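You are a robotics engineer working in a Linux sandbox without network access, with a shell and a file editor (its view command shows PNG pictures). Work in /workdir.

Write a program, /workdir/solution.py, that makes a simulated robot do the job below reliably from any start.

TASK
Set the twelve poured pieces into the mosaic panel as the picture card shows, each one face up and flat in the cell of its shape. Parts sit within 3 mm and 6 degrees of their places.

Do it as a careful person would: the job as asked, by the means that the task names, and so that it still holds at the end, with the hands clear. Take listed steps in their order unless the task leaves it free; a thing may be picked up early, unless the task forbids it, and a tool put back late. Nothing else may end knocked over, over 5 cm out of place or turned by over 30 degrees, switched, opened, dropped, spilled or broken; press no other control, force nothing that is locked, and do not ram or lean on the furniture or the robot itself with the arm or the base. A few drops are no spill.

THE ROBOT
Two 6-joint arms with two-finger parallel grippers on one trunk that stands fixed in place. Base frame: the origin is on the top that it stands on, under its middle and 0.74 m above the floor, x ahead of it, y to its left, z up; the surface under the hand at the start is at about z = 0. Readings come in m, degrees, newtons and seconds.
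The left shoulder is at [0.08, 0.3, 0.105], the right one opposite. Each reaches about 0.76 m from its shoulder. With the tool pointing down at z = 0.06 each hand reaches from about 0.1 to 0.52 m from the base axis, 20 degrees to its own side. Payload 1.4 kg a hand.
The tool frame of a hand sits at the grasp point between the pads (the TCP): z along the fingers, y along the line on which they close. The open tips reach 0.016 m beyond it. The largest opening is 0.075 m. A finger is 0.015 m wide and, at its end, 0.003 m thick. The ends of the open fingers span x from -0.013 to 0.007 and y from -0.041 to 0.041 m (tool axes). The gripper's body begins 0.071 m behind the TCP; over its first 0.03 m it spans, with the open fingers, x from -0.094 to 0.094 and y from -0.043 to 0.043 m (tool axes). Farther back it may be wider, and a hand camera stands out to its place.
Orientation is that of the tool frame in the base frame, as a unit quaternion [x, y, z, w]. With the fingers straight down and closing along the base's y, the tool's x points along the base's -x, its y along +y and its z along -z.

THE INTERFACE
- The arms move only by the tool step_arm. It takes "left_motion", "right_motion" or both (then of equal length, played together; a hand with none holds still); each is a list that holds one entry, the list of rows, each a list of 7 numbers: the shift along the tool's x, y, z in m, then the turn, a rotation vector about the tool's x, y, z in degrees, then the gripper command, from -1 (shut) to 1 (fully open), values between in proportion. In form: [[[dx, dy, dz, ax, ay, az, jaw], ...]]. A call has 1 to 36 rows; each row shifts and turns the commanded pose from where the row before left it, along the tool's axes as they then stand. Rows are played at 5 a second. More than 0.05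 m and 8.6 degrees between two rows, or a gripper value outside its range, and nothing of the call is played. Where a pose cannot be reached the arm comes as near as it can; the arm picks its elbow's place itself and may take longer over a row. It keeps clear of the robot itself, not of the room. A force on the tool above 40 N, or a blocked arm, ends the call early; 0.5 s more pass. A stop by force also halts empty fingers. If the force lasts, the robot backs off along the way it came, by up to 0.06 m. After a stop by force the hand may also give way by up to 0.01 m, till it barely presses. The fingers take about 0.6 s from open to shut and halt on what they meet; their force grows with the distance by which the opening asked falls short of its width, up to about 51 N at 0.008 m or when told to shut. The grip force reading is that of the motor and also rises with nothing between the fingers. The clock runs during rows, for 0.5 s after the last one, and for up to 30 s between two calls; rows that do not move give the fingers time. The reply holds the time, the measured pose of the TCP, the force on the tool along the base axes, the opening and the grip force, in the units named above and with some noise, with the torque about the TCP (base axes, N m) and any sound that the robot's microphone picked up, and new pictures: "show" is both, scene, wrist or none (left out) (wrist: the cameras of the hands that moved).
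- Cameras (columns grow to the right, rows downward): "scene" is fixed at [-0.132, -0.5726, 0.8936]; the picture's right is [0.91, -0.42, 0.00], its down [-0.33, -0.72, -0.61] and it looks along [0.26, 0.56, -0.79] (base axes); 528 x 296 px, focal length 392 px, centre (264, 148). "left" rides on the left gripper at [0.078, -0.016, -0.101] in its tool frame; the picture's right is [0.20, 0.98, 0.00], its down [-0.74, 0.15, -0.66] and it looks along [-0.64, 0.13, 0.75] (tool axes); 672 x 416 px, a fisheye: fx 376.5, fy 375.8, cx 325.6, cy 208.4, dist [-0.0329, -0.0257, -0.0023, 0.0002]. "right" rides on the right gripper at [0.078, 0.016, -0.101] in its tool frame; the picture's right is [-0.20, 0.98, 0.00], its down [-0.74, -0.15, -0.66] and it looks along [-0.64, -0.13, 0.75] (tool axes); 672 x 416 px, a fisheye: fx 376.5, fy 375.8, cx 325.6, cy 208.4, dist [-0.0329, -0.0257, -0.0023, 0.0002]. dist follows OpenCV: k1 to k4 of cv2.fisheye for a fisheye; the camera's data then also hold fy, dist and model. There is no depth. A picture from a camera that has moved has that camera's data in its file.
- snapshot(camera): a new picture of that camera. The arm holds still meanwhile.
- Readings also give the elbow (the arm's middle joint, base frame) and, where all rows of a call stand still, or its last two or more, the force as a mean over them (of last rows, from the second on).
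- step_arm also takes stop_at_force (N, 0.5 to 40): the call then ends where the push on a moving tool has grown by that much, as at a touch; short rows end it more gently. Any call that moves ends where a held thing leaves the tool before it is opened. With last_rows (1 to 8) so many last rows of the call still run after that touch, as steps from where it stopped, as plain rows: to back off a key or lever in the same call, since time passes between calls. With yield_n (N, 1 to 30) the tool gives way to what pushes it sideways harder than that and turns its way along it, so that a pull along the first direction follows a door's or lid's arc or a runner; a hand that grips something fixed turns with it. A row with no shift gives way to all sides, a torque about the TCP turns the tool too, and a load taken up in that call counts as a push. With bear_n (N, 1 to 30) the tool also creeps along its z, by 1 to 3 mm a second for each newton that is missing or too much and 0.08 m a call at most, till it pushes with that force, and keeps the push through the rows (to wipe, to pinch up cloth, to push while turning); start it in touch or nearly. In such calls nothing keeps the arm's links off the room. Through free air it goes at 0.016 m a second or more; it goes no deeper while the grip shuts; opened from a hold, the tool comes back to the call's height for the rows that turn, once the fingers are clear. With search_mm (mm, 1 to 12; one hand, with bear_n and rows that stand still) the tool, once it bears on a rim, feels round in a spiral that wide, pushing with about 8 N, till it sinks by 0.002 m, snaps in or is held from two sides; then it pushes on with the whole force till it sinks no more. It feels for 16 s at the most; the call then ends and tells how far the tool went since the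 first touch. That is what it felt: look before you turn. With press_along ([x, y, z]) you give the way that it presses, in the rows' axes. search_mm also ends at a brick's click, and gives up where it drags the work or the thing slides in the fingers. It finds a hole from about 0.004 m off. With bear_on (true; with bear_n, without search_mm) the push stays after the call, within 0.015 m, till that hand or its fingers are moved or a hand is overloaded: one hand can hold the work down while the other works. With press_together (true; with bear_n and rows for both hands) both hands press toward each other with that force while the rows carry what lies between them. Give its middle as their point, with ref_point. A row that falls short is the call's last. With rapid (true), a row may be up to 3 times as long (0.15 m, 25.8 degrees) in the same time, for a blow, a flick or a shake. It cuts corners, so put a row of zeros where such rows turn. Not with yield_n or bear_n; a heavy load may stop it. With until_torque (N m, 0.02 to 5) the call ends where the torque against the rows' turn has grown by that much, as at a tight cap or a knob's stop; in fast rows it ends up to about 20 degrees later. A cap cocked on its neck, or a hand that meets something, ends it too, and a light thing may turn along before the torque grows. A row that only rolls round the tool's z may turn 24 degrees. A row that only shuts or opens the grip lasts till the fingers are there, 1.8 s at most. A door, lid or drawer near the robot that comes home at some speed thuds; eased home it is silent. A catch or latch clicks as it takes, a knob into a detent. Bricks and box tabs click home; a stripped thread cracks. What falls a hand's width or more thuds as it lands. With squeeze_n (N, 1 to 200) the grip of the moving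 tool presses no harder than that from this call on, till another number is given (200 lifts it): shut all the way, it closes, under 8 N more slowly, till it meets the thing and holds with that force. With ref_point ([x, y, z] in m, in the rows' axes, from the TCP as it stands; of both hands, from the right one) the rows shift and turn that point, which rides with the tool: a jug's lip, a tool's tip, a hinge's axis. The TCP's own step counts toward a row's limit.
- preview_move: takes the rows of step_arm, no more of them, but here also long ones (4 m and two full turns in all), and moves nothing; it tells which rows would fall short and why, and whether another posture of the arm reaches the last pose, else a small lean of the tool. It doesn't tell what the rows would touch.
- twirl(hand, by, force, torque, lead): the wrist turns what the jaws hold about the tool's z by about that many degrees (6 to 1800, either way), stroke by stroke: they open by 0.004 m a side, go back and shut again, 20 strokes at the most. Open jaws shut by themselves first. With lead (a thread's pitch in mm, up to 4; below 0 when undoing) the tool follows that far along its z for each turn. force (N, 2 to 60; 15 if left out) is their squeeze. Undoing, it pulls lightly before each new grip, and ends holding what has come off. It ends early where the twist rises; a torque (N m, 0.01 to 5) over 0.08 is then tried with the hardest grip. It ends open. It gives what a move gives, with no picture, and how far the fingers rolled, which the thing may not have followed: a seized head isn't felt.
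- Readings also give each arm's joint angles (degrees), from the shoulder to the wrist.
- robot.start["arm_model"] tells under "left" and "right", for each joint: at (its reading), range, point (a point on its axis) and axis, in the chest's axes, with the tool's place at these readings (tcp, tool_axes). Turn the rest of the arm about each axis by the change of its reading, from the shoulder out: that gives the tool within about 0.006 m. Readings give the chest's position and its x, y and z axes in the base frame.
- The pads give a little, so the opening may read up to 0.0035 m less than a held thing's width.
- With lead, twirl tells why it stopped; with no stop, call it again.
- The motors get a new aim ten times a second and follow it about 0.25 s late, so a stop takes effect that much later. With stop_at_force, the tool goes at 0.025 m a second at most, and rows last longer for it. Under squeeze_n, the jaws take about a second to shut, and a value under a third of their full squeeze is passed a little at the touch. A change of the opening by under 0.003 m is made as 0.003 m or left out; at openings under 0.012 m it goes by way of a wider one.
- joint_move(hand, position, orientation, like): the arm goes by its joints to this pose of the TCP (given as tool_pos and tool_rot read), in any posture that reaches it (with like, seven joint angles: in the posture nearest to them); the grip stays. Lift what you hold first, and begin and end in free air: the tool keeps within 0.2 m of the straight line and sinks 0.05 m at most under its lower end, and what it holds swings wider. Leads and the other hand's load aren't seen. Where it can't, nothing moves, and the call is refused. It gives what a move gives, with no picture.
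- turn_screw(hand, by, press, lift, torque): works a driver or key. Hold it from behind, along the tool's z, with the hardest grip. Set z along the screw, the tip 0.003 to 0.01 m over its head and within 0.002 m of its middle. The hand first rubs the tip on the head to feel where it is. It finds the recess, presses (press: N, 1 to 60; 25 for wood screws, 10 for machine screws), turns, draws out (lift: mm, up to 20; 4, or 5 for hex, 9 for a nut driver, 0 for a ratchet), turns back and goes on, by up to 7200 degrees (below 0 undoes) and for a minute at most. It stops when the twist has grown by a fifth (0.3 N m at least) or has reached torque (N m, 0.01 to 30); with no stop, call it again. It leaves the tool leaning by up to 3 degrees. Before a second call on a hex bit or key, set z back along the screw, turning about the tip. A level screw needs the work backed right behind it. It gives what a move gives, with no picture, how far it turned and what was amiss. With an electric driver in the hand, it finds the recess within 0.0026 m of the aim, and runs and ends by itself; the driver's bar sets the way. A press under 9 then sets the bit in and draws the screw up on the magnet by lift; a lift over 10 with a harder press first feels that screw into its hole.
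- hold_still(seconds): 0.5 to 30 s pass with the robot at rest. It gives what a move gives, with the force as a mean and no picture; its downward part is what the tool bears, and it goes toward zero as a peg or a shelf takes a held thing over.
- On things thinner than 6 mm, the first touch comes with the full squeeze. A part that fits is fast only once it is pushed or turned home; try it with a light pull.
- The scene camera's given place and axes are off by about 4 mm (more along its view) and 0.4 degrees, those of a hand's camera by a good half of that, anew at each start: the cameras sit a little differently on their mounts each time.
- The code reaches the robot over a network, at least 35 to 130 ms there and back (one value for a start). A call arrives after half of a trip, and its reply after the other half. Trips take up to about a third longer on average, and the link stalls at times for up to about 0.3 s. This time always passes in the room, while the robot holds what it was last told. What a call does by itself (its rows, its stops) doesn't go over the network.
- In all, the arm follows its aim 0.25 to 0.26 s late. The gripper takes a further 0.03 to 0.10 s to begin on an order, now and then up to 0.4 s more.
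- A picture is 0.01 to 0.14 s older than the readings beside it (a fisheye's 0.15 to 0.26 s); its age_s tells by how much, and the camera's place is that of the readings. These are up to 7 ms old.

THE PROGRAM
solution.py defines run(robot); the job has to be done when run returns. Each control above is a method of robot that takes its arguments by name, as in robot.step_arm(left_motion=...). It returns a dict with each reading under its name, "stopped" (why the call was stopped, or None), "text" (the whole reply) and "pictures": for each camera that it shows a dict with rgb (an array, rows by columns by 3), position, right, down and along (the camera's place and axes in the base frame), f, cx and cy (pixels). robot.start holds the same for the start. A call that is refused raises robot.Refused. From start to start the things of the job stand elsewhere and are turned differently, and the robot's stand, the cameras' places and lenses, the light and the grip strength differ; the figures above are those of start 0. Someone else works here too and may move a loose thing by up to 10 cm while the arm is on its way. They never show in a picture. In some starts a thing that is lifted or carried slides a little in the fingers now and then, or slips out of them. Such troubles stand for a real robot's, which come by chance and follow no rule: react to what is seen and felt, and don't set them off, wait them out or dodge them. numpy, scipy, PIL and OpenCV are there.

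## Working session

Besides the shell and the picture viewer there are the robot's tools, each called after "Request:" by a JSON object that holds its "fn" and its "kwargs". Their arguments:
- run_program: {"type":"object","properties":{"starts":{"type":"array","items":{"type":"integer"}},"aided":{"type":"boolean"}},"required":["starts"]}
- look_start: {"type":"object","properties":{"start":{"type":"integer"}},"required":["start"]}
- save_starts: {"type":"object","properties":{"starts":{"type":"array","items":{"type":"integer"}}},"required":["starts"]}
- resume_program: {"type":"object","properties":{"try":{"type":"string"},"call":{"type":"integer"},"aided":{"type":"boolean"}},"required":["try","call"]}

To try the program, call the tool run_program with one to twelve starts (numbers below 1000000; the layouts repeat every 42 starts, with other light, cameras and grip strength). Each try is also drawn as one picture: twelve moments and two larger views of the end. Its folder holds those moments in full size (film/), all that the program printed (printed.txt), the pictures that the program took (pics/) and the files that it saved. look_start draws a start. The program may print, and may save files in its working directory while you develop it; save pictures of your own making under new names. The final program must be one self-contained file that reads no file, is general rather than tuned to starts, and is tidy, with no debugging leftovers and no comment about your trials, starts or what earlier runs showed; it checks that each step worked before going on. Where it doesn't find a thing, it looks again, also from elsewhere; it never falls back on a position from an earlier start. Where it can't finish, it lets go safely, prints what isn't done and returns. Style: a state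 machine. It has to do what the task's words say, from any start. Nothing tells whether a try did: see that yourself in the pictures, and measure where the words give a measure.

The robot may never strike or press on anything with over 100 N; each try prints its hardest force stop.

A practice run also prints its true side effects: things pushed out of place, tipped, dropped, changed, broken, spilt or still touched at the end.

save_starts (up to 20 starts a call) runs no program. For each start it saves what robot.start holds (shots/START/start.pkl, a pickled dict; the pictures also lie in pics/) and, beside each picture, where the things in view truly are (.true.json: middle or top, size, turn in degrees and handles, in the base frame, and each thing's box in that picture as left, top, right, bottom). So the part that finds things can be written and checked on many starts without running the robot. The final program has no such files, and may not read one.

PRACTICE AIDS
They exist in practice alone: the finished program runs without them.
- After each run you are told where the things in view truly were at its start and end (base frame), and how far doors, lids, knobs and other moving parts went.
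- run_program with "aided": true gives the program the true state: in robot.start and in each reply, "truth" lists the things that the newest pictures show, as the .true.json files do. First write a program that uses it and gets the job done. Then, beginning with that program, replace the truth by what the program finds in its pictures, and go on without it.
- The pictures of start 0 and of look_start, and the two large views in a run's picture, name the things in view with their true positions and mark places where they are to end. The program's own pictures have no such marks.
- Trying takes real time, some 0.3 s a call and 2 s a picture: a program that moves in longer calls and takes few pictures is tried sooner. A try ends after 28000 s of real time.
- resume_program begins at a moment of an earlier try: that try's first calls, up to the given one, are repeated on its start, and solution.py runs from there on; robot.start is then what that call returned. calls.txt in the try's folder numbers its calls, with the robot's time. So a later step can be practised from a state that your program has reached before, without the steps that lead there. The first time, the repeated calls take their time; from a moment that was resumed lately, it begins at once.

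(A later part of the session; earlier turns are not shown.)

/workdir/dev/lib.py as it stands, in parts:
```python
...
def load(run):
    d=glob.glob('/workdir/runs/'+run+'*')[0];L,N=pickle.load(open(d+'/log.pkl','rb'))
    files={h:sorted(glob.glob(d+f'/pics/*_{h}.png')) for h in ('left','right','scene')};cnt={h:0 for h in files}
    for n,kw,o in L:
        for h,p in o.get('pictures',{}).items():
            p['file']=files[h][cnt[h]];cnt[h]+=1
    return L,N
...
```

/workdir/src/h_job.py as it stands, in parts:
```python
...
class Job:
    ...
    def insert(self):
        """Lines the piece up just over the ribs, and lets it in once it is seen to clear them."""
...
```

```bash
cd /workdir; cat src/h_job.py
```

```text
# ---------------------------------------------------------------- the job

HOME = np.array([0, -5, 100, 85, 90, 0]) * DEG
PARKED = np.array([-35, -5, 100, 85, 90, 0]) * DEG
# Postures in which the camera looks straight down from high up, past either side of the hand.
OUTLOOKS = np.array([(bearing, -5, 100, 85, 130, -90) for bearing in (-30, 10, 40)]
                    + [(bearing, -5, 100, 85, 50, 90) for bearing in (35, -5, -45)]) * DEG
TRIES = 8
SEARCHES = 3


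class Job:
    """The state machine: each state does one step, checks it and returns the next state."""

    def __init__(self, robot):
        self.robot = robot
        self.arms = {side: Arm(robot, hand) for hand, side in SIDES.items()}
        self.arm = self.arms[1]
        self.world = World()
        self.belief = self.world.belief
        self.planner = Planner(self.world)
        self.plan = None
        self.piece = None
        self.origin = None
        self.tries = collections.Counter()
        self.searches = 0
        self.mishaps = 0
        self.confirmed = set()
        self.sample_views = {}
        self.stance = None

    def run(self):
        state = self.survey
        while state:
            say(state.__name__, self.piece)  #D
            try:
                state = state()
            except (Interrupted, self.robot.Refused) as reason:
                say("  interrupted:", reason)  #D
                self.mishaps += 1
                state = self.recover if self.mishaps < 40 else None
        undone = sorted(set(range(PANEL)) - self.confirmed)
        print(f"Not done: pieces {undone} are not seen flat in their cells." if undone else "All twelve pieces are set.")

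    # ------------------------------------------------------------ moves

    def steer(self, tool, **pace):
        self.arm.head_for(self.belief.joints(self.arm.side, tool), **pace)

    def aimed_tool(self):
        return self.belief.tool(self.arm.side, self.arm.goal)

    def height(self, tool):
        """How high the lowest point of the fingers and their load is at a pose of the tool."""
        load = self.world.load
        points = moved(load.in_hand, SHAPES[load.piece].solid.corners) if load else FINGER_FACE
        return moved(tool, points)[:, 2].min()

    def above(self, tool, height=TRAVEL):
        return raised(tool, height - self.height(tool))

    def rise(self):
        if self.height(self.aimed_tool()) < TRAVEL - 8 * MM:
            self.steer(self.above(self.aimed_tool()), stride=0.015)

    def travel(self, joints):
        self.rise()
        for posture in self.planner.route(self.arm.side, self.arm.goal, joints):
            self.arm.head_for(posture)

    def travel_above(self, tool):
        self.travel(self.belief.joints(self.arm.side, self.above(tool)))

    def look(self):
        self.arm.play()
        self.belief.arm_at(self.arm.side, self.arm.joints)
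        return View(self.arm)

    def park(self):
        if np.abs(self.arm.joints - PARKED).max() > 3 * DEG:
            self.travel(PARKED)
            self.arm.play(look=False)

    def use(self, side):
        if side != self.arm.side:
            self.park()
            self.arm = self.arms[side]

    def look_from(self, side, joints, gap=0):
        self.use(side)
        self.rise()
        self.arm.gap = gap
        self.travel(joints)
        return self.look()

    def outlooks(self, places):
        """(side, posture) pairs for looking about, first those that show most round some places."""
        points = np.concatenate([moved(levelled(place), at_height(PATCH[::4, ::4].reshape(-1, 2) * 2, 0)) for place in places])
        postures = [(side, joints + np.eye(6)[0] * np.sign(-joints[0]) * 13 * DEG * self.searches)
                    for side in self.arms for joints in OUTLOOKS]

        def worth(outlook):
            side, joints = outlook
            view = self.sample_views[side]
            return view.shows(moved(inverse(tool_at(side, joints)), points)).mean() + 0.1 * (side == self.arm.side)
        return sorted(postures, key=worth, reverse=True)

    def is_holding(self):
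        return self.arm.opening > 0.02

    def let_go(self):
        self.arm.gap = self.arm.opening + 6.5 * MM
        self.arm.wait(4)
        self.world.load = None

    def feasible(self, plan):
        """Asks the robot whether it would follow a plan, with some play round both ends."""
        self.use(plan.side)
        start = self.world.place(plan.piece) @ plan.grasp.tool
        goal = self.world.place(PANEL) @ SHAPES[plan.piece].seat if plan.spot is None else plan.spot
        postures = [self.arm.joints]
        for tool in (start, goal @ plan.grasp.tool):
            hover = self.belief.joints(plan.side, self.above(tool))
            way = self.planner.route(plan.side, postures[-1], hover)
            postures += way[::-1][::len(way) // 11 + 1][::-1]
            postures += [self.belief.joints(plan.side, shift(x * MM, y * MM, -2 * MM) @ tool)
                         for x, y in ((4, 4), (-4, 4), (-4, -4), (4, -4))] + [hover]
        self.arm.gap = plan.grasp.gap
        return self.arm.can_follow(postures[1:])

    # ------------------------------------------------------------ states

    def survey(self):
        """Calibrates both cameras and maps the table."""
        first = {side: View(arm) for side, arm in self.arms.items()}
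        for arm in self.arms.values():
            arm.jump(HOME)
        views = []
        for side in (-1, 1):
            trial = [first.pop(side)]
            for joints in OUTLOOKS:
                if trial and calibrate(trial + [self.look_from(side, joints, OPEN)]):
                    trial = []
                views.append(self.look_from(side, joints))
            self.sample_views[side] = views[-1]
        self.world.take_in(views)
        self.world.find_obstacles(views)
        say("  missing", self.world.missing(), "card", self.world.card is not None, "bottles", len(self.world.bottles))  #D
        return self.search if self.world.missing() else self.choose

    def search(self):
        """Looks from above for what is missing, first round where it was last known."""
        for side, joints in self.outlooks([self.belief.place(thing) for thing in self.world.missing()]):
            self.world.take_in([self.look_from(side, joints)])
            if not self.world.missing():
                return self.choose
        self.searches += 1
        return self.choose

    def choose(self):
        """Picks the next piece and the way to move it."""
        world = self.world
        if PANEL in world.missing():
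            return self.search if self.searches < SEARCHES else self.finish
        for self.piece in set(world.on_panel) - set(world.seated()):
            if self.tries[self.piece] < TRIES:
                return self.examine
        pieces = [piece for piece in world.loose() if self.tries[piece] < TRIES]
        plans = cheapest(plan._replace(cost=plan.cost + 2 * (plan.side != self.arm.side))
                         for piece in pieces for plan in self.planner.transfers(piece))
        for piece in pieces:
            if not plans or plans[0].cost > 7:
                plans = cheapest(plans + self.planner.relocations(piece))
                if plans and plans[0].cost < 14:
                    break
        if not plans:
            return self.search if world.missing() and self.searches < SEARCHES else self.check
        self.plan, self.piece = plans[0], plans[0].piece
        note("world", self.world)  #D
        say("  plan", self.plan.piece, self.plan.side, "cost %.1f" % self.plan.cost, None if self.plan.spot is None else self.plan.spot[:2, 3])  #D
        if self.feasible(self.plan):
            return self.reach
        self.planner.barred.add((self.plan.side, self.plan.grasp))
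        return self.choose

    def reach(self):
        """Hovers over the piece and makes sure of its place."""
        self.tries[self.piece] += 1
        expected = self.world.place(self.piece)
        self.travel_above(expected @ self.plan.grasp.tool)
        view = self.look()
        self.belief.loosen(self.piece, 2 * MM)
        if self.piece not in self.world.take_in([view]):
            self.world.forget(self.piece)
            return self.search
        change = step_between(expected, self.world.place(self.piece))
        return self.grip if length(change[:2]) < 0.018 and abs(change[5]) < 10 * DEG else self.choose

    def grip(self):
        """Lowers the fingers round the piece, shuts them and lifts it."""
        world, grasp = self.world, self.plan.grasp
        self.steer(raised(world.place(self.piece) @ grasp.tool, 8 * MM), stride=0.02)
        for _ in range(5):
            self.steer(world.place(self.piece) @ grasp.tool, rows=2)
            self.belief.loosen(self.piece, 0.5 * MM)
            if not world.track(self.look(), self.piece):
                return self.choose
            error = step_between(world.place(self.piece) @ grasp.tool, world.tool(self.arm))
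            sunk = self.height(world.place(self.piece) @ grasp.tool) - self.height(world.tool(self.arm))
            say("  error", error / UNITS, "sunk %.1f" % (sunk / MM))  #D
            if abs(error[0]) < 1.8 * MM and abs(error[1]) < 4 * MM and -0.8 * MM < sunk < 1.2 * MM:
                break
            if sunk < -3 * MM:
                self.steer(raised(world.place(self.piece) @ grasp.tool, 8 * MM), rows=2)
        self.origin = world.place(self.piece)
        seen = inverse(world.tool(self.arm)) @ self.origin
        world.forget(self.piece)
        world.load = Load(self.piece, shift(y=inverse(grasp.tool)[1, 3] - seen[1, 3]) @ seen)
        self.arm.gap = 0
        self.arm.wait(3)
        self.rise()
        view = self.look()
        if not self.is_holding():
            return self.recover
        if not world.load.measure(view):
            return self.put_back
        say("  held", step_between(inverse(grasp.tool), world.load.in_hand) / UNITS)  #D
        return self.carry if self.plan.spot is None else self.lay_down

    def over_cell(self, height):
        """The tool's pose that holds the piece level over its cell, its underside at a height."""
        return raised(self.world.place(PANEL) @ SHAPES[self.piece].seat, height - FLOOR) @ inverse(self.world.load.in_hand)

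    def sight_cell(self):
        """Looks at the held piece and the panel; gives the state to go to if something is amiss."""
        world = self.world
        view = self.look()
        if not self.is_holding():
            return self.recover
        if not world.load.follow(view):
            return self.put_back
        self.belief.loosen(PANEL, 0.3 * MM)
        if not world.track(view, PANEL) and not (world.find_panel([view]) and world.track(view, PANEL)):
            world.forget(PANEL)
            return self.put_back
        slid = step_between(inverse(self.plan.grasp.tool), world.load.in_hand)
        if length(slid[3:5]) > 12 * DEG or slid[2] > 5 * MM or slack(self.belief.joints(self.arm.side, self.over_cell(FLOOR))) < 0:
            return self.put_back
        return None

    def held_place(self):
        return inverse(self.world.place(PANEL)) @ self.world.tool(self.arm) @ self.world.load.in_hand

    def carry(self):
        """Brings the piece over its cell."""
        for _ in range(3):
            self.travel_above(self.over_cell(FLOOR))
            amiss = self.sight_cell()
            if amiss or SHAPES[self.piece].misfit(self.held_place())[0] < 0.015:
                return amiss or self.insert
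        return self.put_back

    def insert(self):
        """Lines the piece up just over the ribs, and lets it in once it is seen to clear them."""
        shape = SHAPES[self.piece]
        for attempt in range(16):
            tips = moved(self.over_cell(0), FINGER_FACE)[:, 2].min()
            low = max(RIB_TOP + 1.5 * MM, FLOOR + THICKNESS + 1.5 * MM - tips)
            off = shape.misfit(self.held_place())[0] > 3.5 * MM or attempt == 0
            self.steer(self.over_cell(FLOOR + THICKNESS + 5 * MM if off else low), rows=2, stride=6 * MM)
            amiss = self.sight_cell()
            if amiss:
                return amiss
            sideways, height = shape.misfit(self.held_place())
            say("  near", step_between(shape.seat, self.held_place()) / UNITS, "%.1f %.1f" % (sideways / MM, height / MM))  #D
            if sideways < (0.6 + 0.05 * attempt) * MM and height < low - FLOOR + 3 * MM:
                self.world.on_panel[self.piece] = self.held_place()
                self.let_go()
                return self.inspect
        return self.put_back

    def inspect(self):
        """Rises and sees whether the piece lies flat in its cell."""
        world = self.world
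        self.rise()
        view = self.look()
        self.belief.loosen(PANEL, 0.5 * MM)
        if not world.track(view, PANEL):
            return self.examine
        if not world.confirm(view, self.piece):
            return self.examine
        return self.choose

    def examine(self):
        """Looks closely at a piece on the panel that isn't known to be seated."""
        world, shape = self.world, SHAPES[self.piece]
        self.tries[self.piece] += 1
        top = levelled(world.place(self.piece), FLOOR + THICKNESS + TIP)
        stances = [(self.planner.rate(side, tool, TRAVEL) + (side != self.arm.side), side, tool)
                   for side in self.arms for tool in (top @ lying(0, 0, yaw) @ pose(DOWN @ about_y(lean * DEG))
                                                      for yaw in YAWS[::3] for lean in (0, -15))]
        for _, side, tool in sorted(stances, key=lambda stance: stance[0])[:3]:
            view = self.look_from(side, self.belief.joints(side, self.above(tool, 0.06)), OPEN)
            if PANEL in world.take_in([view]):
                if world.confirm(view, self.piece):
                    self.confirmed.add(self.piece)
                    return self.choose
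                if world.locate_on_panel(view, self.piece):
                    say("  askew", step_between(shape.seat, world.on_panel[self.piece]) / UNITS)  #D
                    self.stance = tool
                    return self.choose if shape.is_seated(world.on_panel[self.piece]) else self.rub_in
        world.forget(self.piece)
        return self.search

    def rub_in(self):
        """Sets the fingertips on a piece that rests on the ribs and slides it home."""
        world = self.world
        seat, lies = world.place(PANEL) @ SHAPES[self.piece].seat, world.place(self.piece)
        hold = inverse(levelled(lies)) @ self.stance
        top = moved(lies, np.array([0, 0, THICKNESS]))[2]
        self.arm.gap = 14 * MM
        self.steer(self.above(levelled(lies) @ hold, top + 6 * MM), rows=3)
        self.arm.play(look=False)
        self.steer(self.above(levelled(lies) @ hold, top - 3 * MM), rows=3)
        self.steer(self.above(levelled(seat) @ hold, top - 4 * MM), rows=4, stride=2 * MM)
        for k in range(14):
            circling = shift(*(about_z(k * np.pi / 3)[:2, 0] * 3 * MM * (k < 13)))
            self.steer(circling @ self.above(levelled(seat) @ hold, top - 4 * MM - k * 0.25 * MM))
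        self.arm.play(look=False, free=False)
        self.belief.loosen(PANEL, 3 * MM)
        return self.inspect

    def put_back(self):
        """Gives up the way that was planned for the held piece, and returns it to where it lay."""
        self.planner.barred.add((self.plan.side, self.plan.grasp))
        self.plan = self.plan._replace(spot=self.origin)
        return self.lay_down

    def lay_down(self):
        """Lays the held piece on the table."""
        world, tool = self.world, self.plan.spot @ self.plan.grasp.tool
        self.travel_above(tool)
        view = self.look()
        if not self.is_holding():
            return self.recover
        world.load.follow(view)
        world.take_in([view])
        self.steer(self.above(tool, 6 * MM), stride=0.015)
        self.arm.play(look=False)
        self.steer(self.above(tool, -1 * MM), rows=3)
        self.belief.enter(self.piece, tool @ world.load.in_hand, 0.004)
        self.let_go()
        self.rise()
        found = world.take_in([self.look()])
        if self.piece not in found:
            world.forget(self.piece)
        if self.plan.spot is not self.origin:
            self.planner.barred -= set(itertools.product(self.arms, FINE_GRASPS[self.piece] + FIRM_GRASPS[self.piece]))
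        return self.search if world.missing() else self.choose

    def recover(self):
        """After a mishap: rises clear, takes stock of what is held, and goes on from there."""
        world, arm = self.world, self.arm
        arm.rows, arm.goal = [], arm.joints
        self.belief.arm_at(arm.side, arm.joints)
        if world.load and not self.is_holding():
            lost, place = world.load.piece, world.tool(arm) @ world.load.in_hand
            world.load = None
            say("  lost", lost, place[:3, 3])  #D
            self.belief.enter(lost, place)
            world.forget(lost)
            on_panel = inverse(world.place(PANEL)) @ place
            if RIB_FIELD.outside(on_panel[:2, 3]) < 0:
                world.on_panel[lost] = levelled(on_panel, RIB_TOP)
        elif self.plan:
            self.planner.barred.add((self.plan.side, self.plan.grasp))
        self.rise()
        arm.play(look=False, free=False)
        arm.jump(arm.joints)
        if world.load:
            return self.put_back
        arm.gap = OPEN
        world.take_in([self.look()])
        return self.search if world.missing() else self.choose

    def check(self):
        """Looks at the whole panel once more; a piece that doesn't show seated is examined."""
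        world = self.world
        for side, joints in self.outlooks([world.place(PANEL)])[:4]:
            if set(world.seated()) <= self.confirmed:
                break
            view = self.look_from(side, joints)
            if PANEL in world.take_in([view]):
                self.confirmed |= {piece for piece in world.seated() if world.confirm(view, piece)}
        for self.piece in set(world.seated()) - self.confirmed:
            if self.tries[self.piece] < TRIES:
                return self.examine
        return self.finish

    def finish(self):
        self.park()


def run(robot):
    Job(robot).run()
```

```bash
cd /workdir; cat dev/rec.py dev/lib.py dev/show.py dev/ed.py dev/build.py dev/cover.py
```

```text
# ---------------------------------------------------------------- dev harness
import pickle, time, traceback
NOTES = []
REC = []


def note(kind, *a):
    if kind == "fit":
        view, thing, fit = a
        uv = view.pixels(moved(fit.pose, fit.points)).astype(np.float16) if fit.count >= 12 else None
        a = (view.call, view.arm.hand, thing, fit.pose, fit.support, fit.count, uv, fit.agrees if uv is not None else None)
    if kind == "world":
        w = a[0]; a = (w.belief.mean.copy(), w.belief.covariance.astype(np.float32), dict(w.belief.last), set(w.belief.known), dict(w.on_panel))
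    NOTES.append((len(REC[0].log) - 1 if REC else 0, kind, *a))


UNITS = np.array([MM] * 3 + [DEG] * 3)
plain_view = View.__init__


def view_init(s, arm):
    plain_view(s, arm); s.call = len(REC[0].log) - 1 if REC else 0


View.__init__ = view_init
SAID = []


def say(*a):
    line = '%d ' % (len(REC[0].log) - 1) + ' '.join(str(x) for x in a)
    SAID.append(line)


class Rec:
    def __init__(s, robot):
        s.r = robot; s.start = robot.start; s.Refused = robot.Refused; s.log = [('start', {}, s.slim(robot.start))]; s.last = robot.start

    def slim(s, o):
        o = dict(o); o['pictures'] = {h: {k: v for k, v in p.items() if k != 'rgb'} for h, p in o.get('pictures', {}).items()}
        return o

    def __getattr__(s, name):
        f = getattr(s.r, name)

        def g(**kw):
            o = f(**kw); s.log.append((name, kw, s.slim(o))); s.last = o; return o
        return g


SZ = [(46, 48), (56, 56), (60, 40), (53, 56), (51, 58), (52, 55), (59, 52), (49, 56), (38, 45), (54, 48), (57, 55), (57, 41)]


def truth_poses(tr):
    out = {}
    for t in tr:
        if 'piece' in t['name']:
            k = int(np.argmin(np.abs(np.array(SZ) - 1000 * np.array(t['size'][:2])).sum(1))); c = SHAPES[k].outline.corners
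            out[k] = lying(*t['centre'][:2], t['yaw'] * DEG, t['foot_top_z'][0]) @ shift(*-(c.min(0) + c.max(0)) / 2)
        elif 'panel' in t['name']: out[12] = lying(*t['centre'][:2], t['yaw'] * DEG)
        elif 'card' in t['name']: out['card'] = lying(*t['centre'][:2], t['yaw'] * DEG)
    return out


plain_run = run


def run(robot):
    np.set_printoptions(precision=2, suppress=True, linewidth=150)
    r = Rec(robot); REC.append(r)
    try:
        plain_run(r)
    except Exception:
        print(traceback.format_exc()[-900:]); SAID.append(traceback.format_exc())
    finally:
        open('said.txt', 'w').write('\n'.join(SAID) + '\n')
        import collections, resource
        print(dict(collections.Counter(l.split()[1] for l in SAID if l.split(' ')[1].isalpha())), 'cpu %.0f' % time.process_time(), 'MB', resource.getrusage(resource.RUSAGE_SELF).ru_maxrss // 1024)
        print([l[:70] for l in SAID if 'interrupted' in l][:4])
        pickle.dump((r.log, NOTES), open('log.pkl', 'wb'))
import glob,pickle,json,sys,time,os
sys.path.insert(0,'/workdir/dev')
NOTES=[]
def note(*a): NOTES.append(a)
def say(*a): print(*a)
for _f in sorted(glob.glob('/workdir/src/[a-z]_*.py')): exec(compile(open(_f).read(),_f,'exec'))
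from sheet import sheet
np.set_printoptions(precision=2,suppress=True,linewidth=170)
UNITS=np.array([MM]*3+[DEG]*3)
def rd(o,h): return pose(Rotation.from_quat(o[h+'_tool_rot']).as_matrix(),o[h+'_tool_pos'])
def campose(p):
    u,_,v=np.linalg.svd(np.array([p['right'],p['down'],p['along']]).T);return pose(u@v,p['position'])
def logpics(run):
    return [(i,h,p,o) for i,(n,kw,o) in enumerate(pickle.load(open('/workdir/runs/'+run+'/log.pkl','rb'))) for h,p in o.get('pictures',{}).items() if h!='scene']
def shot(s): return pickle.load(open(f'/workdir/shots/{s}/start.pkl','rb'))
SZ=[(46, 48), (56, 56), (60, 40), (53, 56), (51, 58), (52, 55), (59, 52), (49, 56), (38, 45), (54, 48), (57, 55), (57, 41)]
def truth_poses(tr):
    out={}
    for t in tr:
        if 'piece' in t['name']:
            k=int(np.argmin(np.abs(np.array(SZ)-1000*np.array(t['size'][:2])).sum(1)));c=SHAPES[k].outline.corners
            out[k]=lying(*t['centre'][:2],t['yaw']*DEG,t['foot_top_z'][0])@shift(*-(c.min(0)+c.max(0))/2)
        elif 'panel' in t['name']: out[12]=lying(*t['centre'][:2],t['yaw']*DEG)
        elif 'card' in t['name']: out['card']=lying(*t['centre'][:2],t['yaw']*DEG)
    return out
def canvas(p,s=2,g=1): return cv2.resize((255*(p['rgb'][...,::-1]/255.)**g).astype(np.uint8),None,fx=s,fy=s,interpolation=cv2.INTER_CUBIC)
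def dots(im,uv,col=(0,0,255),s=2,r=1):
    for q in uv:
        if abs(q).max()<3000: cv2.circle(im,tuple(((q+.5)*s-.5).round().astype(int).tolist()),r,col,-1)
def drawfit(im,v,f,s=2,r=1,col=(0,255,0)):
    if f.count>=12:
        uv=v.pixels(moved(f.pose,f.points));dots(im,uv[f.agrees],col,s,r);dots(im,uv[~f.agrees],(0,0,255),s,r)
class Stub:
    def __init__(s,start): s.start=start
def load(run):
    d=glob.glob('/workdir/runs/'+run+'*')[0];L,N=pickle.load(open(d+'/log.pkl','rb'))
    files={h:sorted(glob.glob(d+f'/pics/*_{h}.png')) for h in ('left','right','scene')};cnt={h:0 for h in files}
    for n,kw,o in L:
        for h,p in o.get('pictures',{}).items():
            p['file']=files[h][cnt[h]];cnt[h]+=1
    return L,N
def full(o):
    o=dict(o);o['pictures']={h:dict(p,rgb=cv2.imread(p['file'])[...,::-1]) for h,p in o.get('pictures',{}).items()};return o
def alltruth(L):
    out={}
    for n,kw,o in L[::-1]: out.update(truth_poses(o.get('truth',[])))
    return out
def rig(run):
    L,N=load(run);arms={h:Arm(Stub(full(L[0][2])),h) for h in SIDES}
    for n in N:
        if n[1]=='camera': arms[n[2]].camera=n[3]
    def view(c):
        o=full(L[c][2]);h=[h for h in o['pictures'] if h!='scene'][0];arms[h].read(o);v=View(arms[h]);v.picture=arms[h].picture;return v
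    return L,N,view
def crop(im,uv,s,r=90):
    c=(uv*s).astype(int);r=int(r*s);im=np.pad(im,((r,r),(r,r),(0,0)));return im[c[1]:c[1]+2*r,c[0]:c[0]+2*r].copy()
def said(run): return [l for l in open(glob.glob('/workdir/runs/'+run+'*')[0]+'/said.txt').read().split('\n') if l and l[0].isdigit()]
def carries(run,N):
    """[(piece,[(call,pose)...])]"""
    S=said(run);starts=[(int(l.split()[0]),int(l.split()[2])) for l in S if l.split()[1]=='grip'];out={}
    for n in N:
        if n[1]=='fit' and n[4]=='held': out.setdefault(max(s for s in starts if s[0]<n[0]),[]).append((n[2],n[5]))
    return [(k[1],v) for k,v in out.items()]
"""show.py RUN call[,call..] [cols] [scale] : pictures with the fits drawn in"""
from lib import *
run=sys.argv[1];L,N=load(run);calls=[int(c) for c in sys.argv[2].split(',')]
cols=int(sys.argv[3]) if len(sys.argv)>3 else 2;s=float(sys.argv[4]) if len(sys.argv)>4 else 1.4
ims=[]
for c in calls:
    for h,p in full(L[c][2])['pictures'].items():
        im=canvas(p,s,.8);txt=[]
        for n in N:
            if n[1]=='fit' and n[2]==c and n[3]==h:
                txt.append((n[4] if not isinstance(n[4],tuple) else (n[4][0],int(n[4][1])),round(float(n[6]),2),n[7]))
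                if n[8] is not None and not (isinstance(n[4],tuple) and n[4][0]=='spot'):
                    uv=n[8].astype(float);dots(im,uv[n[9]],(0,255,0),s,1);dots(im,uv[~n[9]],(0,0,255),s,1)
        print(c,h,'open %.1f'%(L[c][2][h+'_opening']*1000),' '.join('%s:%.2f/%d'%t for t in txt))
        cv2.putText(im,str(c),(5,25),0,.8,(255,255,0),2);ims.append(im)
sheet(ims,'/tmp/a.png',cols)
def sub(f,a,b,n=1):
    p='/workdir/src/'+f;import glob;p=glob.glob(p+'*')[0];s=open(p).read()
    assert s.count(a)>=1,(f,a[:60]);assert n!=1 or s.count(a)==1,('many',f,a[:60])
    open(p,'w').write(s.replace(a,b))
def between(f,a,z,b):
    import glob;p=glob.glob('/workdir/src/'+f+'*')[0];s=open(p).read();i=s.index(a);j=s.index(z,i+1) if z else len(s)
    open(p,'w').write(s[:i]+b+s[j:])
import sys,glob,re
mode=sys.argv[1]
s=''.join(open(f).read() for f in sorted(glob.glob('/workdir/src/[a-z]_*.py')))
if mode=='final':
    s=''.join(l for l in s.splitlines(True) if not l.rstrip().endswith('#D'))
else:
    for f in sys.argv[2:]: s+='\n\n'+open(f).read()
    s+=open('/workdir/dev/rec.py').read()
compile(s,'solution.py','exec');open('/workdir/solution.py','w').write(s);print(len(s.splitlines()),'lines')
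from lib import *
import layouts
def world(i):
    th=layouts.things(i);T=truth_poses(th);w=World()
    for k in T:
        if k!='card': w.belief.enter(k,T[k])
    if 'card' in T: w.card=T['card']@shift(y=-0.0965)
    w.bottles=[np.array(t['centre'][:2]) for t in th if 'bottle' in t['name']]
    cl=np.zeros(TABLE.shape[:2],bool)
    for t in th:
        if not any(s in t['name'] for s in('piece','panel')):
            cl|=rectangle(t['size'][0]/2,t['size'][1]/2).outside(moved(inverse(lying(*t['centre'][:2],t['yaw']*DEG)),at_height(TABLE,0)))<0.004
    w.free_room=cv2.distanceTransform(1-cl.astype(np.uint8),cv2.DIST_L2,3)*np.float32(GRID)
    return w
if __name__=='__main__':
  for i in (map(int,sys.argv[1:]) if len(sys.argv)>1 else range(42)):
    w=world(i);p=Planner(w);out=[]
    for k in w.loose():
        t=p.transfers(k)
        if not t or t[0].cost>7:
            picks=cheapest(Plan(0.5*g.cost+p.pick_cost(s,k,g,w.place(k)),k,s,g,None) for s in (1,-1) for g in FIRM_GRASPS[k])
            if not picks or picks[0].cost>6: out.append('%d@(%.2f,%.2f) %s'%(k,*w.place(k)[:2,3],'%.1f'%picks[0].cost if picks else 'NONE'))
        if not p.set_costs(k): out.append('%d NOSET'%k)
    print(i,len(w.loose()),'card',None if w.card is None else w.card[:2,3],len(w.bottles),out,flush=True)
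```

```bash
cd /workdir; ls runs/013_start7; head -c 1500 runs/013_start7/printed.txt; sed -n 100,260p runs/013_start7/calls.txt | cut -c1-130; ls runs/013_start7/pics | wc -l
```

```text
calls.txt
film
film.png
pics
printed.txt
solution.py
100 276.1 s step_arm
101 277.8 s step_arm
102 279.3 s step_arm
103 280.9 s step_arm
104 282.5 s step_arm
105 284.0 s step_arm
106 285.6 s step_arm
107 287.1 s step_arm
108 289.7 s step_arm
109 290.0 s preview_move
110 293.5 s step_arm
111 295.7 s step_arm
112 297.2 s step_arm
113 298.7 s step_arm
114 301.4 s step_arm
115 303.1 s step_arm
116 304.2 s step_arm
117 305.0 s joint_move
118 306.4 s step_arm
119 308.2 s step_arm
120 310.3 s step_arm
121 315.7 s step_arm
122 317.1 s step_arm
123 318.5 s step_arm
124 320.5 s step_arm
125 326.1 s step_arm
126 327.6 s step_arm
127 328.9 s step_arm
128 330.9 s step_arm
129 336.5 s step_arm
130 337.9 s step_arm
131 339.3 s step_arm
132 341.4 s step_arm
133 347.0 s step_arm
134 348.4 s step_arm
135 349.8 s step_arm
136 351.8 s step_arm
137 357.5 s step_arm
138 358.9 s step_arm
139 360.3 s step_arm
140 362.4 s step_arm
141 368.1 s step_arm
142 369.5 s step_arm
143 370.9 s step_arm
144 372.8 s step_arm
145 378.5 s step_arm
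146 379.9 s step_arm
147 381.2 s step_arm
148 383.2 s step_arm
149 388.9 s step_arm
150 390.3 s step_arm
151 391.6 s step_arm
152 393.7 s step_arm
153 400.1 s step_arm
154 401.4 s step_arm
155 402.9 s step_arm
156 405.0 s step_arm
157 411.7 s step_arm
158 412.9 s step_arm
159 414.2 s step_arm
160 416.3 s step_arm
161 423.0 s step_arm
162 424.2 s step_arm
163 425.8 s step_arm
164 427.8 s step_arm
165 434.5 s step_arm
166 435.7 s step_arm
167 437.0 s step_arm
168 439.1 s step_arm
169 445.0 s step_arm
170 446.4 s step_arm
171 447.7 s step_arm
172 449.7 s step_arm
173 456.2 s step_arm
174 457.4 s step_arm
175 458.9 s step_arm
176 461.0 s step_arm
177 466.8 s step_arm
178 468.2 s step_arm
179 469.6 s step_arm
180 471.6 s step_arm
181 478.0 s step_arm
182 479.3 s step_arm
183 480.8 s step_arm
184 482.8 s step_arm
185 489.4 s step_arm
186 490.7 s step_arm
187 492.0 s step_arm
188 494.0 s step_arm
189 500.7 s step_arm
190 501.9 s step_arm
191 503.5 s step_arm
192 505.5 s step_arm
193 511.6 s step_arm
194 513.0 s step_arm
195 514.4 s step_arm
196 516.4 s step_arm
197 523.0 s step_arm
198 524.2 s step_arm
199 525.8 s step_arm
200 527.8 s step_arm
201 534.5 s step_arm
202 535.7 s step_arm
203 537.2 s step_arm
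204 539.3 s step_arm
205 544.9 s step_arm
206 546.4 s step_arm
207 547.9 s step_arm
208 549.9 s step_arm
209 556.4 s step_arm
210 557.6 s step_arm
211 559.1 s step_arm
212 561.1 s step_arm
213 567.8 s step_arm
214 569.0 s step_arm
215 570.4 s step_arm
216 572.4 s step_arm
217 578.4 s step_arm
218 579.8 s step_arm
219 581.2 s step_arm
220 583.2 s step_arm
221 588.8 s step_arm
222 590.3 s step_arm
223 591.6 s step_arm
224 593.7 s step_arm
225 599.3 s step_arm
226 600.8 s step_arm
227 602.1 s step_arm
228 604.1 s step_arm
229 610.6 s step_arm
230 611.8 s step_arm
231 613.3 s step_arm
232 615.3 s step_arm
233 621.0 s step_arm
234 622.4 s step_arm
235 623.8 s step_arm
236 625.8 s step_arm
237 632.3 s step_arm
238 633.6 s step_arm
239 635.2 s step_arm
240 637.2 s step_arm
241 643.9 s step_arm
242 645.1 s step_arm
243 646.5 s step_arm
244 648.5 s step_arm
245 655.1 s step_arm
246 656.4 s step_arm
247 657.7 s step_arm
248 659.8 s step_arm
249 665.6 s step_arm
250 667.0 s step_arm
251 668.4 s step_arm
252 670.5 s step_arm
253 676.9 s step_arm
254 678.1 s step_arm
255 679.9 s step_arm
256 681.9 s step_arm
257 687.8 s step_arm
258 689.2 s step_arm
259 690.6 s step_arm
260 692.6 s step_arm
8126
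```

```bash
cd /workdir; cat runs/013_start4/said.txt; head -20 runs/013_start4/calls.txt | cut -c1-200
```

```text
0 survey None
11   interrupted: out of reach
11 recover None
14 search None
Traceback (most recent call last):
  File "solution.py", line 1790, in run
    plain_run(r)
    ~~~~~~~~~^^^
  File "solution.py", line 1717, in run
    Job(robot).run()
    ~~~~~~~~~~~~~~^^
  File "solution.py", line 1349, in run
    state = state()
  File "solution.py", line 1465, in search
    for side, joints in self.outlooks([self.belief.place(thing) for thing in self.world.missing()]):
                        ~~~~~~~~~~~~~^^^^^^^^^^^^^^^^^^^^^^^^^^^^^^^^^^^^^^^^^^^^^^^^^^^^^^^^^^^^^^
  File "solution.py", line 1418, in outlooks
    return sorted(postures, key=worth, reverse=True)
  File "solution.py", line 1416, in worth
    view = self.sample_views[side]
           ~~~~~~~~~~~~~~~~~^^^^^^
KeyError: 1

1 1.2 s joint_move
2 2.4 s joint_move
3 4.4 s step_arm
4 8.0 s step_arm
5 9.3 s step_arm
6 11.5 s step_arm
7 13.6 s step_arm
8 20.1 s step_arm
9 22.3 s step_arm
10 24.5 s step_arm
11 27.8 s step_arm
12 28.8 s step_arm
13 29.6 s joint_move
14 31.0 s step_arm
```

```bash
cd /workdir; ls runs/013_start7/pics | head -260 | tail -70 | tr '\n' ' '; cat runs/013_start7/pics/100_*.json | head -c 1200; ls runs/013_start7/film
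```

```text
1053_right.json 1053_right.png 1054_right.json 1054_right.png 1057_right.json 1057_right.png 1058_right.json 1058_right.png 105_left.json 105_left.png 1061_right.json 1061_right.png 1062_right.json 1062_right.png 1065_right.json 1065_right.png 1066_right.json 1066_right.png 1069_right.json 1069_right.png 106_left.json 106_left.png 1070_right.json 1070_right.png 1073_right.json 1073_right.png 1074_right.json 1074_right.png 1077_right.json 1077_right.png 1078_right.json 1078_right.png 1081_right.json 1081_right.png 1082_right.json 1082_right.png 1085_right.json 1085_right.png 1086_right.json 1086_right.png 1089_right.json 1089_right.png 108_left.json 108_left.png 1091_right.json 1091_right.png 1094_right.json 1094_right.png 1095_right.json 1095_right.png 1098_right.json 1098_right.png 1099_right.json 1099_right.png 109_left.json 109_left.png 1102_right.json 1102_right.png 1103_right.json 1103_right.png 1106_right.json 1106_right.png 1107_right.json 1107_right.png 110_left.json 110_left.png 1110_right.json 1110_right.png 1111_right.json 1111_right.png {"position": [0.0943, -0.0292, 0.1664], "right": [-0.4959, 0.8684, 0.0046], "down": [0.6502, 0.3678, 0.6648], "along": [0.5756, 0.3327, -0.7471], "f": 376.5, "cx": 325.6, "cy": 208.4, "fy": 375.8, "dist": [-0.0329, -0.0257, -0.0023, 0.0002], "model": "fisheye", "age_s": 0.218}00_0s.png
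01_328s.png
02_976s.png
03_2253s.png
04_3786s.png
05_5729s.png
06_7804s.png
07_10636s.png
08_13067s.png
09_16049s.png
10_18722s.png
11_21938s.png
```

View /workdir/runs/013_start7/film.png

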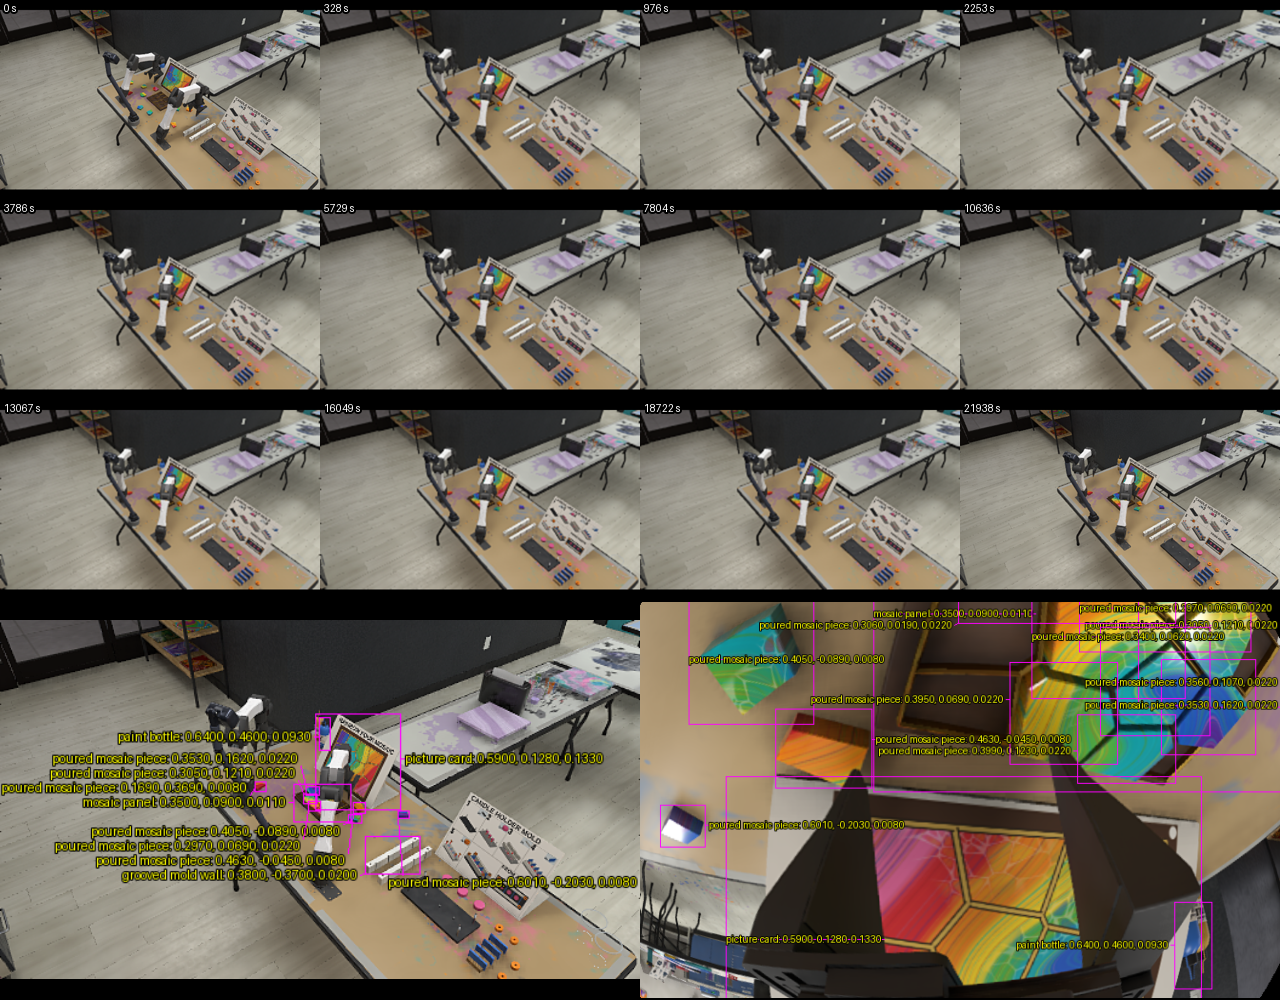

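```bash
cd /workdir/runs/013_start7; mkdir -p keep; for f in pics/*; do b=$(basename $f); n=${b%%_*}; if [ $((10#$n)) -le 140 ]; then mv $f keep/; fi; done; rm -rf pics; mv keep pics; ls pics/*.png | sed 's/pics\///' | tr '\n' ' '; cd /workdir; cat dev/sheet.py
```

```text
000_left.png 000_right.png 000_scene.png 004_right.png 006_right.png 007_right.png 008_right.png 010_right.png 012_right.png 013_right.png 016_left.png 017_left.png 019_left.png 020_left.png 021_left.png 023_left.png 024_left.png 025_left.png 027_left.png 028_left.png 031_right.png 033_right.png 034_right.png 037_left.png 039_left.png 040_left.png 043_left.png 045_left.png 046_left.png 047_left.png 049_left.png 050_left.png 051_left.png 054_left.png 055_left.png 057_left.png 058_left.png 059_left.png 061_left.png 062_left.png 063_left.png 064_left.png 069_left.png 070_left.png 071_left.png 073_left.png 074_left.png 075_left.png 076_left.png 078_left.png 080_left.png 081_left.png 082_left.png 084_left.png 085_left.png 086_left.png 087_left.png 088_left.png 091_left.png 092_left.png 093_left.png 095_left.png 096_left.png 097_left.png 098_left.png 100_left.png 102_left.png 103_left.png 104_left.png 105_left.png 106_left.png 108_left.png 109_left.png 110_left.png 112_left.png 113_left.png 114_left.png 116_left.png 117_left.png 118_left.png 119_left.png 120_left.png 121_left.png 125_right.png 126_right.png 127_right.png 128_right.png 129_right.png 131_right.png 132_right.png 133_right.png 134_right.png 135_right.png 136_right.png 137_right.png 139_right.png import sys,cv2,numpy as np,glob,os
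def sheet(ims,out,cols=3,scale=1.,labels=None):
    ims=[cv2.resize(i,None,fx=scale,fy=scale,interpolation=cv2.INTER_AREA if scale<1 else cv2.INTER_CUBIC) if scale!=1 else i.copy() for i in ims]
    H=max(i.shape[0] for i in ims);W=max(i.shape[1] for i in ims)
    rows=(len(ims)+cols-1)//cols
    S=np.zeros((rows*H,cols*W,3),np.uint8)
    for k,i in enumerate(ims):
        if labels: cv2.putText(i,str(labels[k]),(3,14),0,.5,(0,0,0),3);cv2.putText(i,str(labels[k]),(3,14),0,.5,(255,255,255),1)
        S[k//cols*H:k//cols*H+i.shape[0],k%cols*W:k%cols*W+i.shape[1]]=i
    cv2.imwrite(out,S)
if __name__=='__main__':
    out,cols,sc=sys.argv[1],int(sys.argv[2]),float(sys.argv[3]);fs=sys.argv[4:]
    sheet([cv2.imread(f) for f in fs],out,cols,sc,[os.path.basename(f) for f in fs])
```

```bash
cd /workdir/runs/013_start7/pics; python /workdir/dev/sheet.py /tmp/a.png 3 0.8 128_right.png 129_right.png 131_right.png 132_right.png 133_right.png 134_right.png 135_right.png 136_right.png 137_right.png; sed -n 105,122p ../calls.txt
```

```text
105 284.0 s step_arm
106 285.6 s step_arm
107 287.1 s step_arm
108 289.7 s step_arm
109 290.0 s preview_move
110 293.5 s step_arm
111 295.7 s step_arm
112 297.2 s step_arm
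113 298.7 s step_arm
114 301.4 s step_arm
115 303.1 s step_arm
116 304.2 s step_arm
117 305.0 s joint_move
118 306.4 s step_arm
119 308.2 s step_arm
120 310.3 s step_arm
121 315.7 s step_arm
122 317.1 s step_arm
```

View /tmp/a.png

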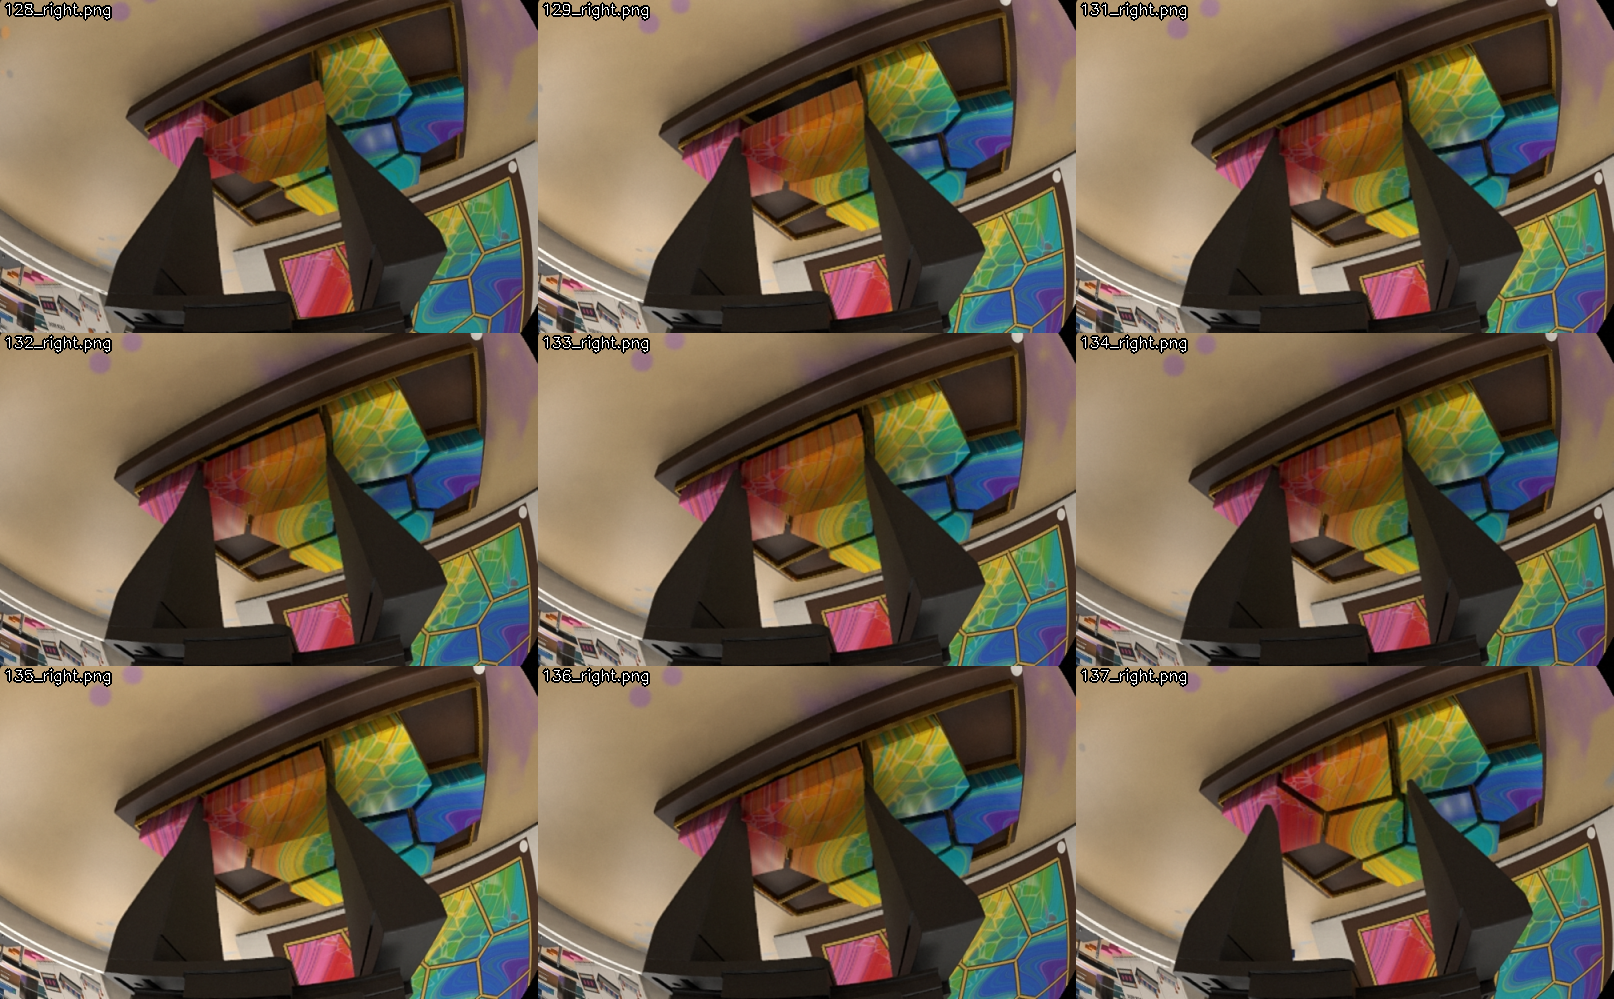

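```bash
cd /workdir; grep -v "near\|error" runs/013_start3/said.txt | cut -c1-150 | head -150
```

```text
0 survey None
18   missing set() card True bottles 2
18 choose None
18   plan 5 1 cost 0.2 None
19 reach 5
21 grip 5
23   held [ 0.13 -0.18  1.3  -0.25 -0.47 -0.1 ]
23 carry 5
24 insert 5
31 inspect 5
32 choose 5
32   plan 1 1 cost 0.2 None
33 reach 1
34 grip 1
36   interrupted: stopped in row 9 (left hand): the held thing left the tool; the commanded pose is now the measured one
36 recover 1
36   lost 1 [0.32 0.2  0.05]
39 choose 1
39   plan 1 1 cost 0.2 None
40 reach 1
41 grip 1
43   held [-0.26  1.05  1.16 -0.01  0.08 -0.09]
43 carry 1
44 insert 1
47 inspect 1
48 choose 1
48   plan 9 1 cost 1.5 None
49 reach 9
50 grip 9
55   held [-0.16 -0.22  0.19 -0.02  0.27 -0.05]
55 carry 9
56 insert 9
59 inspect 9
60 choose 9
60   plan 0 1 cost 1.8 None
61 reach 0
62 grip 0
67   held [-0.44  0.14  0.55  0.04  0.3  -0.59]
67 carry 0
68 insert 0
70 inspect 0
71 choose 0
71   plan 3 1 cost 2.1 None
72 reach 3
73 grip 3
75   held [-0.77 -0.6   0.66  0.14 -0.26 -0.61]
75 carry 3
76 insert 3
83 inspect 3
84 choose 3
84   plan 7 1 cost 2.2 None
85 reach 7
86 grip 7
88   interrupted: stopped in row 8 (left hand): the held thing left the tool; the commanded pose is now the measured one
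88 recover 7
88   lost 7 [0.13 0.05 0.05]
91 choose 7
91   plan 7 1 cost 2.4 None
92 reach 7
93 grip 7
96   held [-0.03 -0.22  0.49 -0.11 -0.26  0.25]
96 carry 7
97 insert 7
99 inspect 7
100 choose 7
100   plan 2 -1 cost 2.7 None
102 reach 2
103 grip 2
107   held [ 0.03 -0.52  0.6  -0.7  -0.32 -0.12]
107 carry 2
108 insert 2
112 inspect 2
113 choose 2
113   plan 11 -1 cost 2.6 None
114 reach 11
115 grip 11
121   interrupted: stopped in row 9 (right hand): the held thing left the tool; the commanded pose is now the measured one
121 recover 11
121   lost 11 [ 0.49 -0.1   0.05]
124 choose 11
124   plan 4 -1 cost 3.4 None
125 reach 4
126 grip 4
128   held [ 0.83  0.21  1.3   0.27 -0.85  0.5 ]
128 carry 4
129 insert 4
132 inspect 4
133 choose 4
133   plan 11 -1 cost 3.7 None
134 reach 11
135 grip 11
138   held [-0.42  0.07  1.11  0.13 -0.61  5.59]
138 carry 11
139 insert 11
141 inspect 11
142 choose 11
142   plan 10 1 cost 5.8 None
144 reach 10
145 grip 10
148   held [ 0.06 -0.16 -0.83 -0.05  0.29  0.48]
148 carry 10
149 insert 10
152 inspect 10
153 choose 10
153   plan 8 1 cost 3.8 None
154 reach 8
155 grip 8
157   held [-0.77  0.76  0.9   0.77  0.03  0.35]
157 carry 8
158 insert 8
160 inspect 8
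161 choose 8
161   plan 6 1 cost 6.1 [0.16 0.18]
162 choose 6
162   plan 6 1 cost 7.0 [0.28 0.22]
163 choose 6
163   plan 6 1 cost 7.2 [0.24 0.26]
164 choose 6
164   plan 6 1 cost 7.6 [0.16 0.18]
165 choose 6
165   plan 6 1 cost 8.3 [0.16 0.18]
166 choose 6
166   plan 6 1 cost 8.4 [0.24 0.26]
167 choose 6
167   plan 6 1 cost 8.9 [0.16 0.18]
168 choose 6
168   plan 6 1 cost 9.2 [0.18 0.26]
169 choose 6
169   plan 6 1 cost 9.6 [0.24 0.26]
170 reach 6
171 recover 6
174 choose 6
174 check 6
175 finish 6
```

```bash
cd /workdir; cat > /tmp/t.py <<'E'
import sys;sys.path.insert(0,'/workdir/dev')
from lib import *
L,N=load('013_start3')
for c in (35,36,37,38,39,87,88,91,120,121,124,170,171,172,173,174):
    n,kw,o=L[c];h='left' if 'left_motion' in kw or kw.get('hand')=='left' else 'right'
    print(c,n,o.get('time_s'),np.array(o[h+'_tool_pos'])*1000,o[h+'_opening'],o['stopped'],o.get('sound'),list(o.get('pictures',{})))
for n in N:
    if n[1]=='preview' and n[0]>160: print(n[0],n[2][:420])
print(L[171][2]['text'][:900]);print(L[36][2]['text'][:1200])
E
python /tmp/t.py; cd dev; python show.py 013_start3 35,36,39,88,91,121,124,170,171 3 0.8
```

```text
35 step_arm 103.2 [327.3 192.6  25.8] 0.0703 None None ['left']
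36 step_arm 105.8 [327.9 192.6  76.6] 0.0 stopped in row 9 (left hand): the held thing left the tool; the commanded pose is now the measured one None ['left']
37 step_arm 106.8 [328.5 192.8  76.2] 0.0 None None []
38 joint_move 107.7 [328.5 193.   76.3] 0.0 None None []
39 step_arm 109.1 [328.1 192.7  76.3] 0.0751 None None ['left']
87 step_arm 214.6 [128.6  45.7  27.1] 0.0648 None None ['left']
88 step_arm 216.8 [127.7  45.5  76.9] 0.0 stopped in row 8 (left hand): the held thing left the tool; the commanded pose is now the measured one None ['left']
91 step_arm 220.3 [128.   44.5  76.4] 0.0747 None None ['left']
120 step_arm 287.1 [483.3 -84.9  31.1] 0.0536 None None ['right']
121 step_arm 290.3 [485.  -85.3  79.9] 0.0 stopped in row 9 (right hand): the held thing left the tool; the commanded pose is now the measured one None ['right']
124 step_arm 293.7 [484.8 -85.3  79.2] 0.0747 None None ['right']
35 left open 70.3 1:0.88/133
36 left open 0.0 
39 left open 75.1 12:0.88/393 ('spot', 10):0.94/104 ('spot', 1):0.92/133 ('spot', 7):0.95/96 ('spot', 8):1.00/112 1:0.91/133 8:1.00/112 10:0.94/105
88 left open 0.0 
91 left open 74.7 ('spot', 7):1.00/130 7:1.00/130
121 right open 0.0 
124 right open 74.7 ('spot', 4):1.00/131 ('spot', 11):0.97/127 4:1.00/131 11:0.96/127
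171 left open 75.1 Traceback (most recent call last):
  File "/tmp/t.py", line 6, in <module>
    print(c,n,o.get('time_s'),np.array(o[h+'_tool_pos'])*1000,o[h+'_opening'],o['stopped'],o.get('sound'),list(o.get('pictures',{})))
                                       ~^^^^^^^^^^^^^^^
KeyError: 'left_tool_pos'
```

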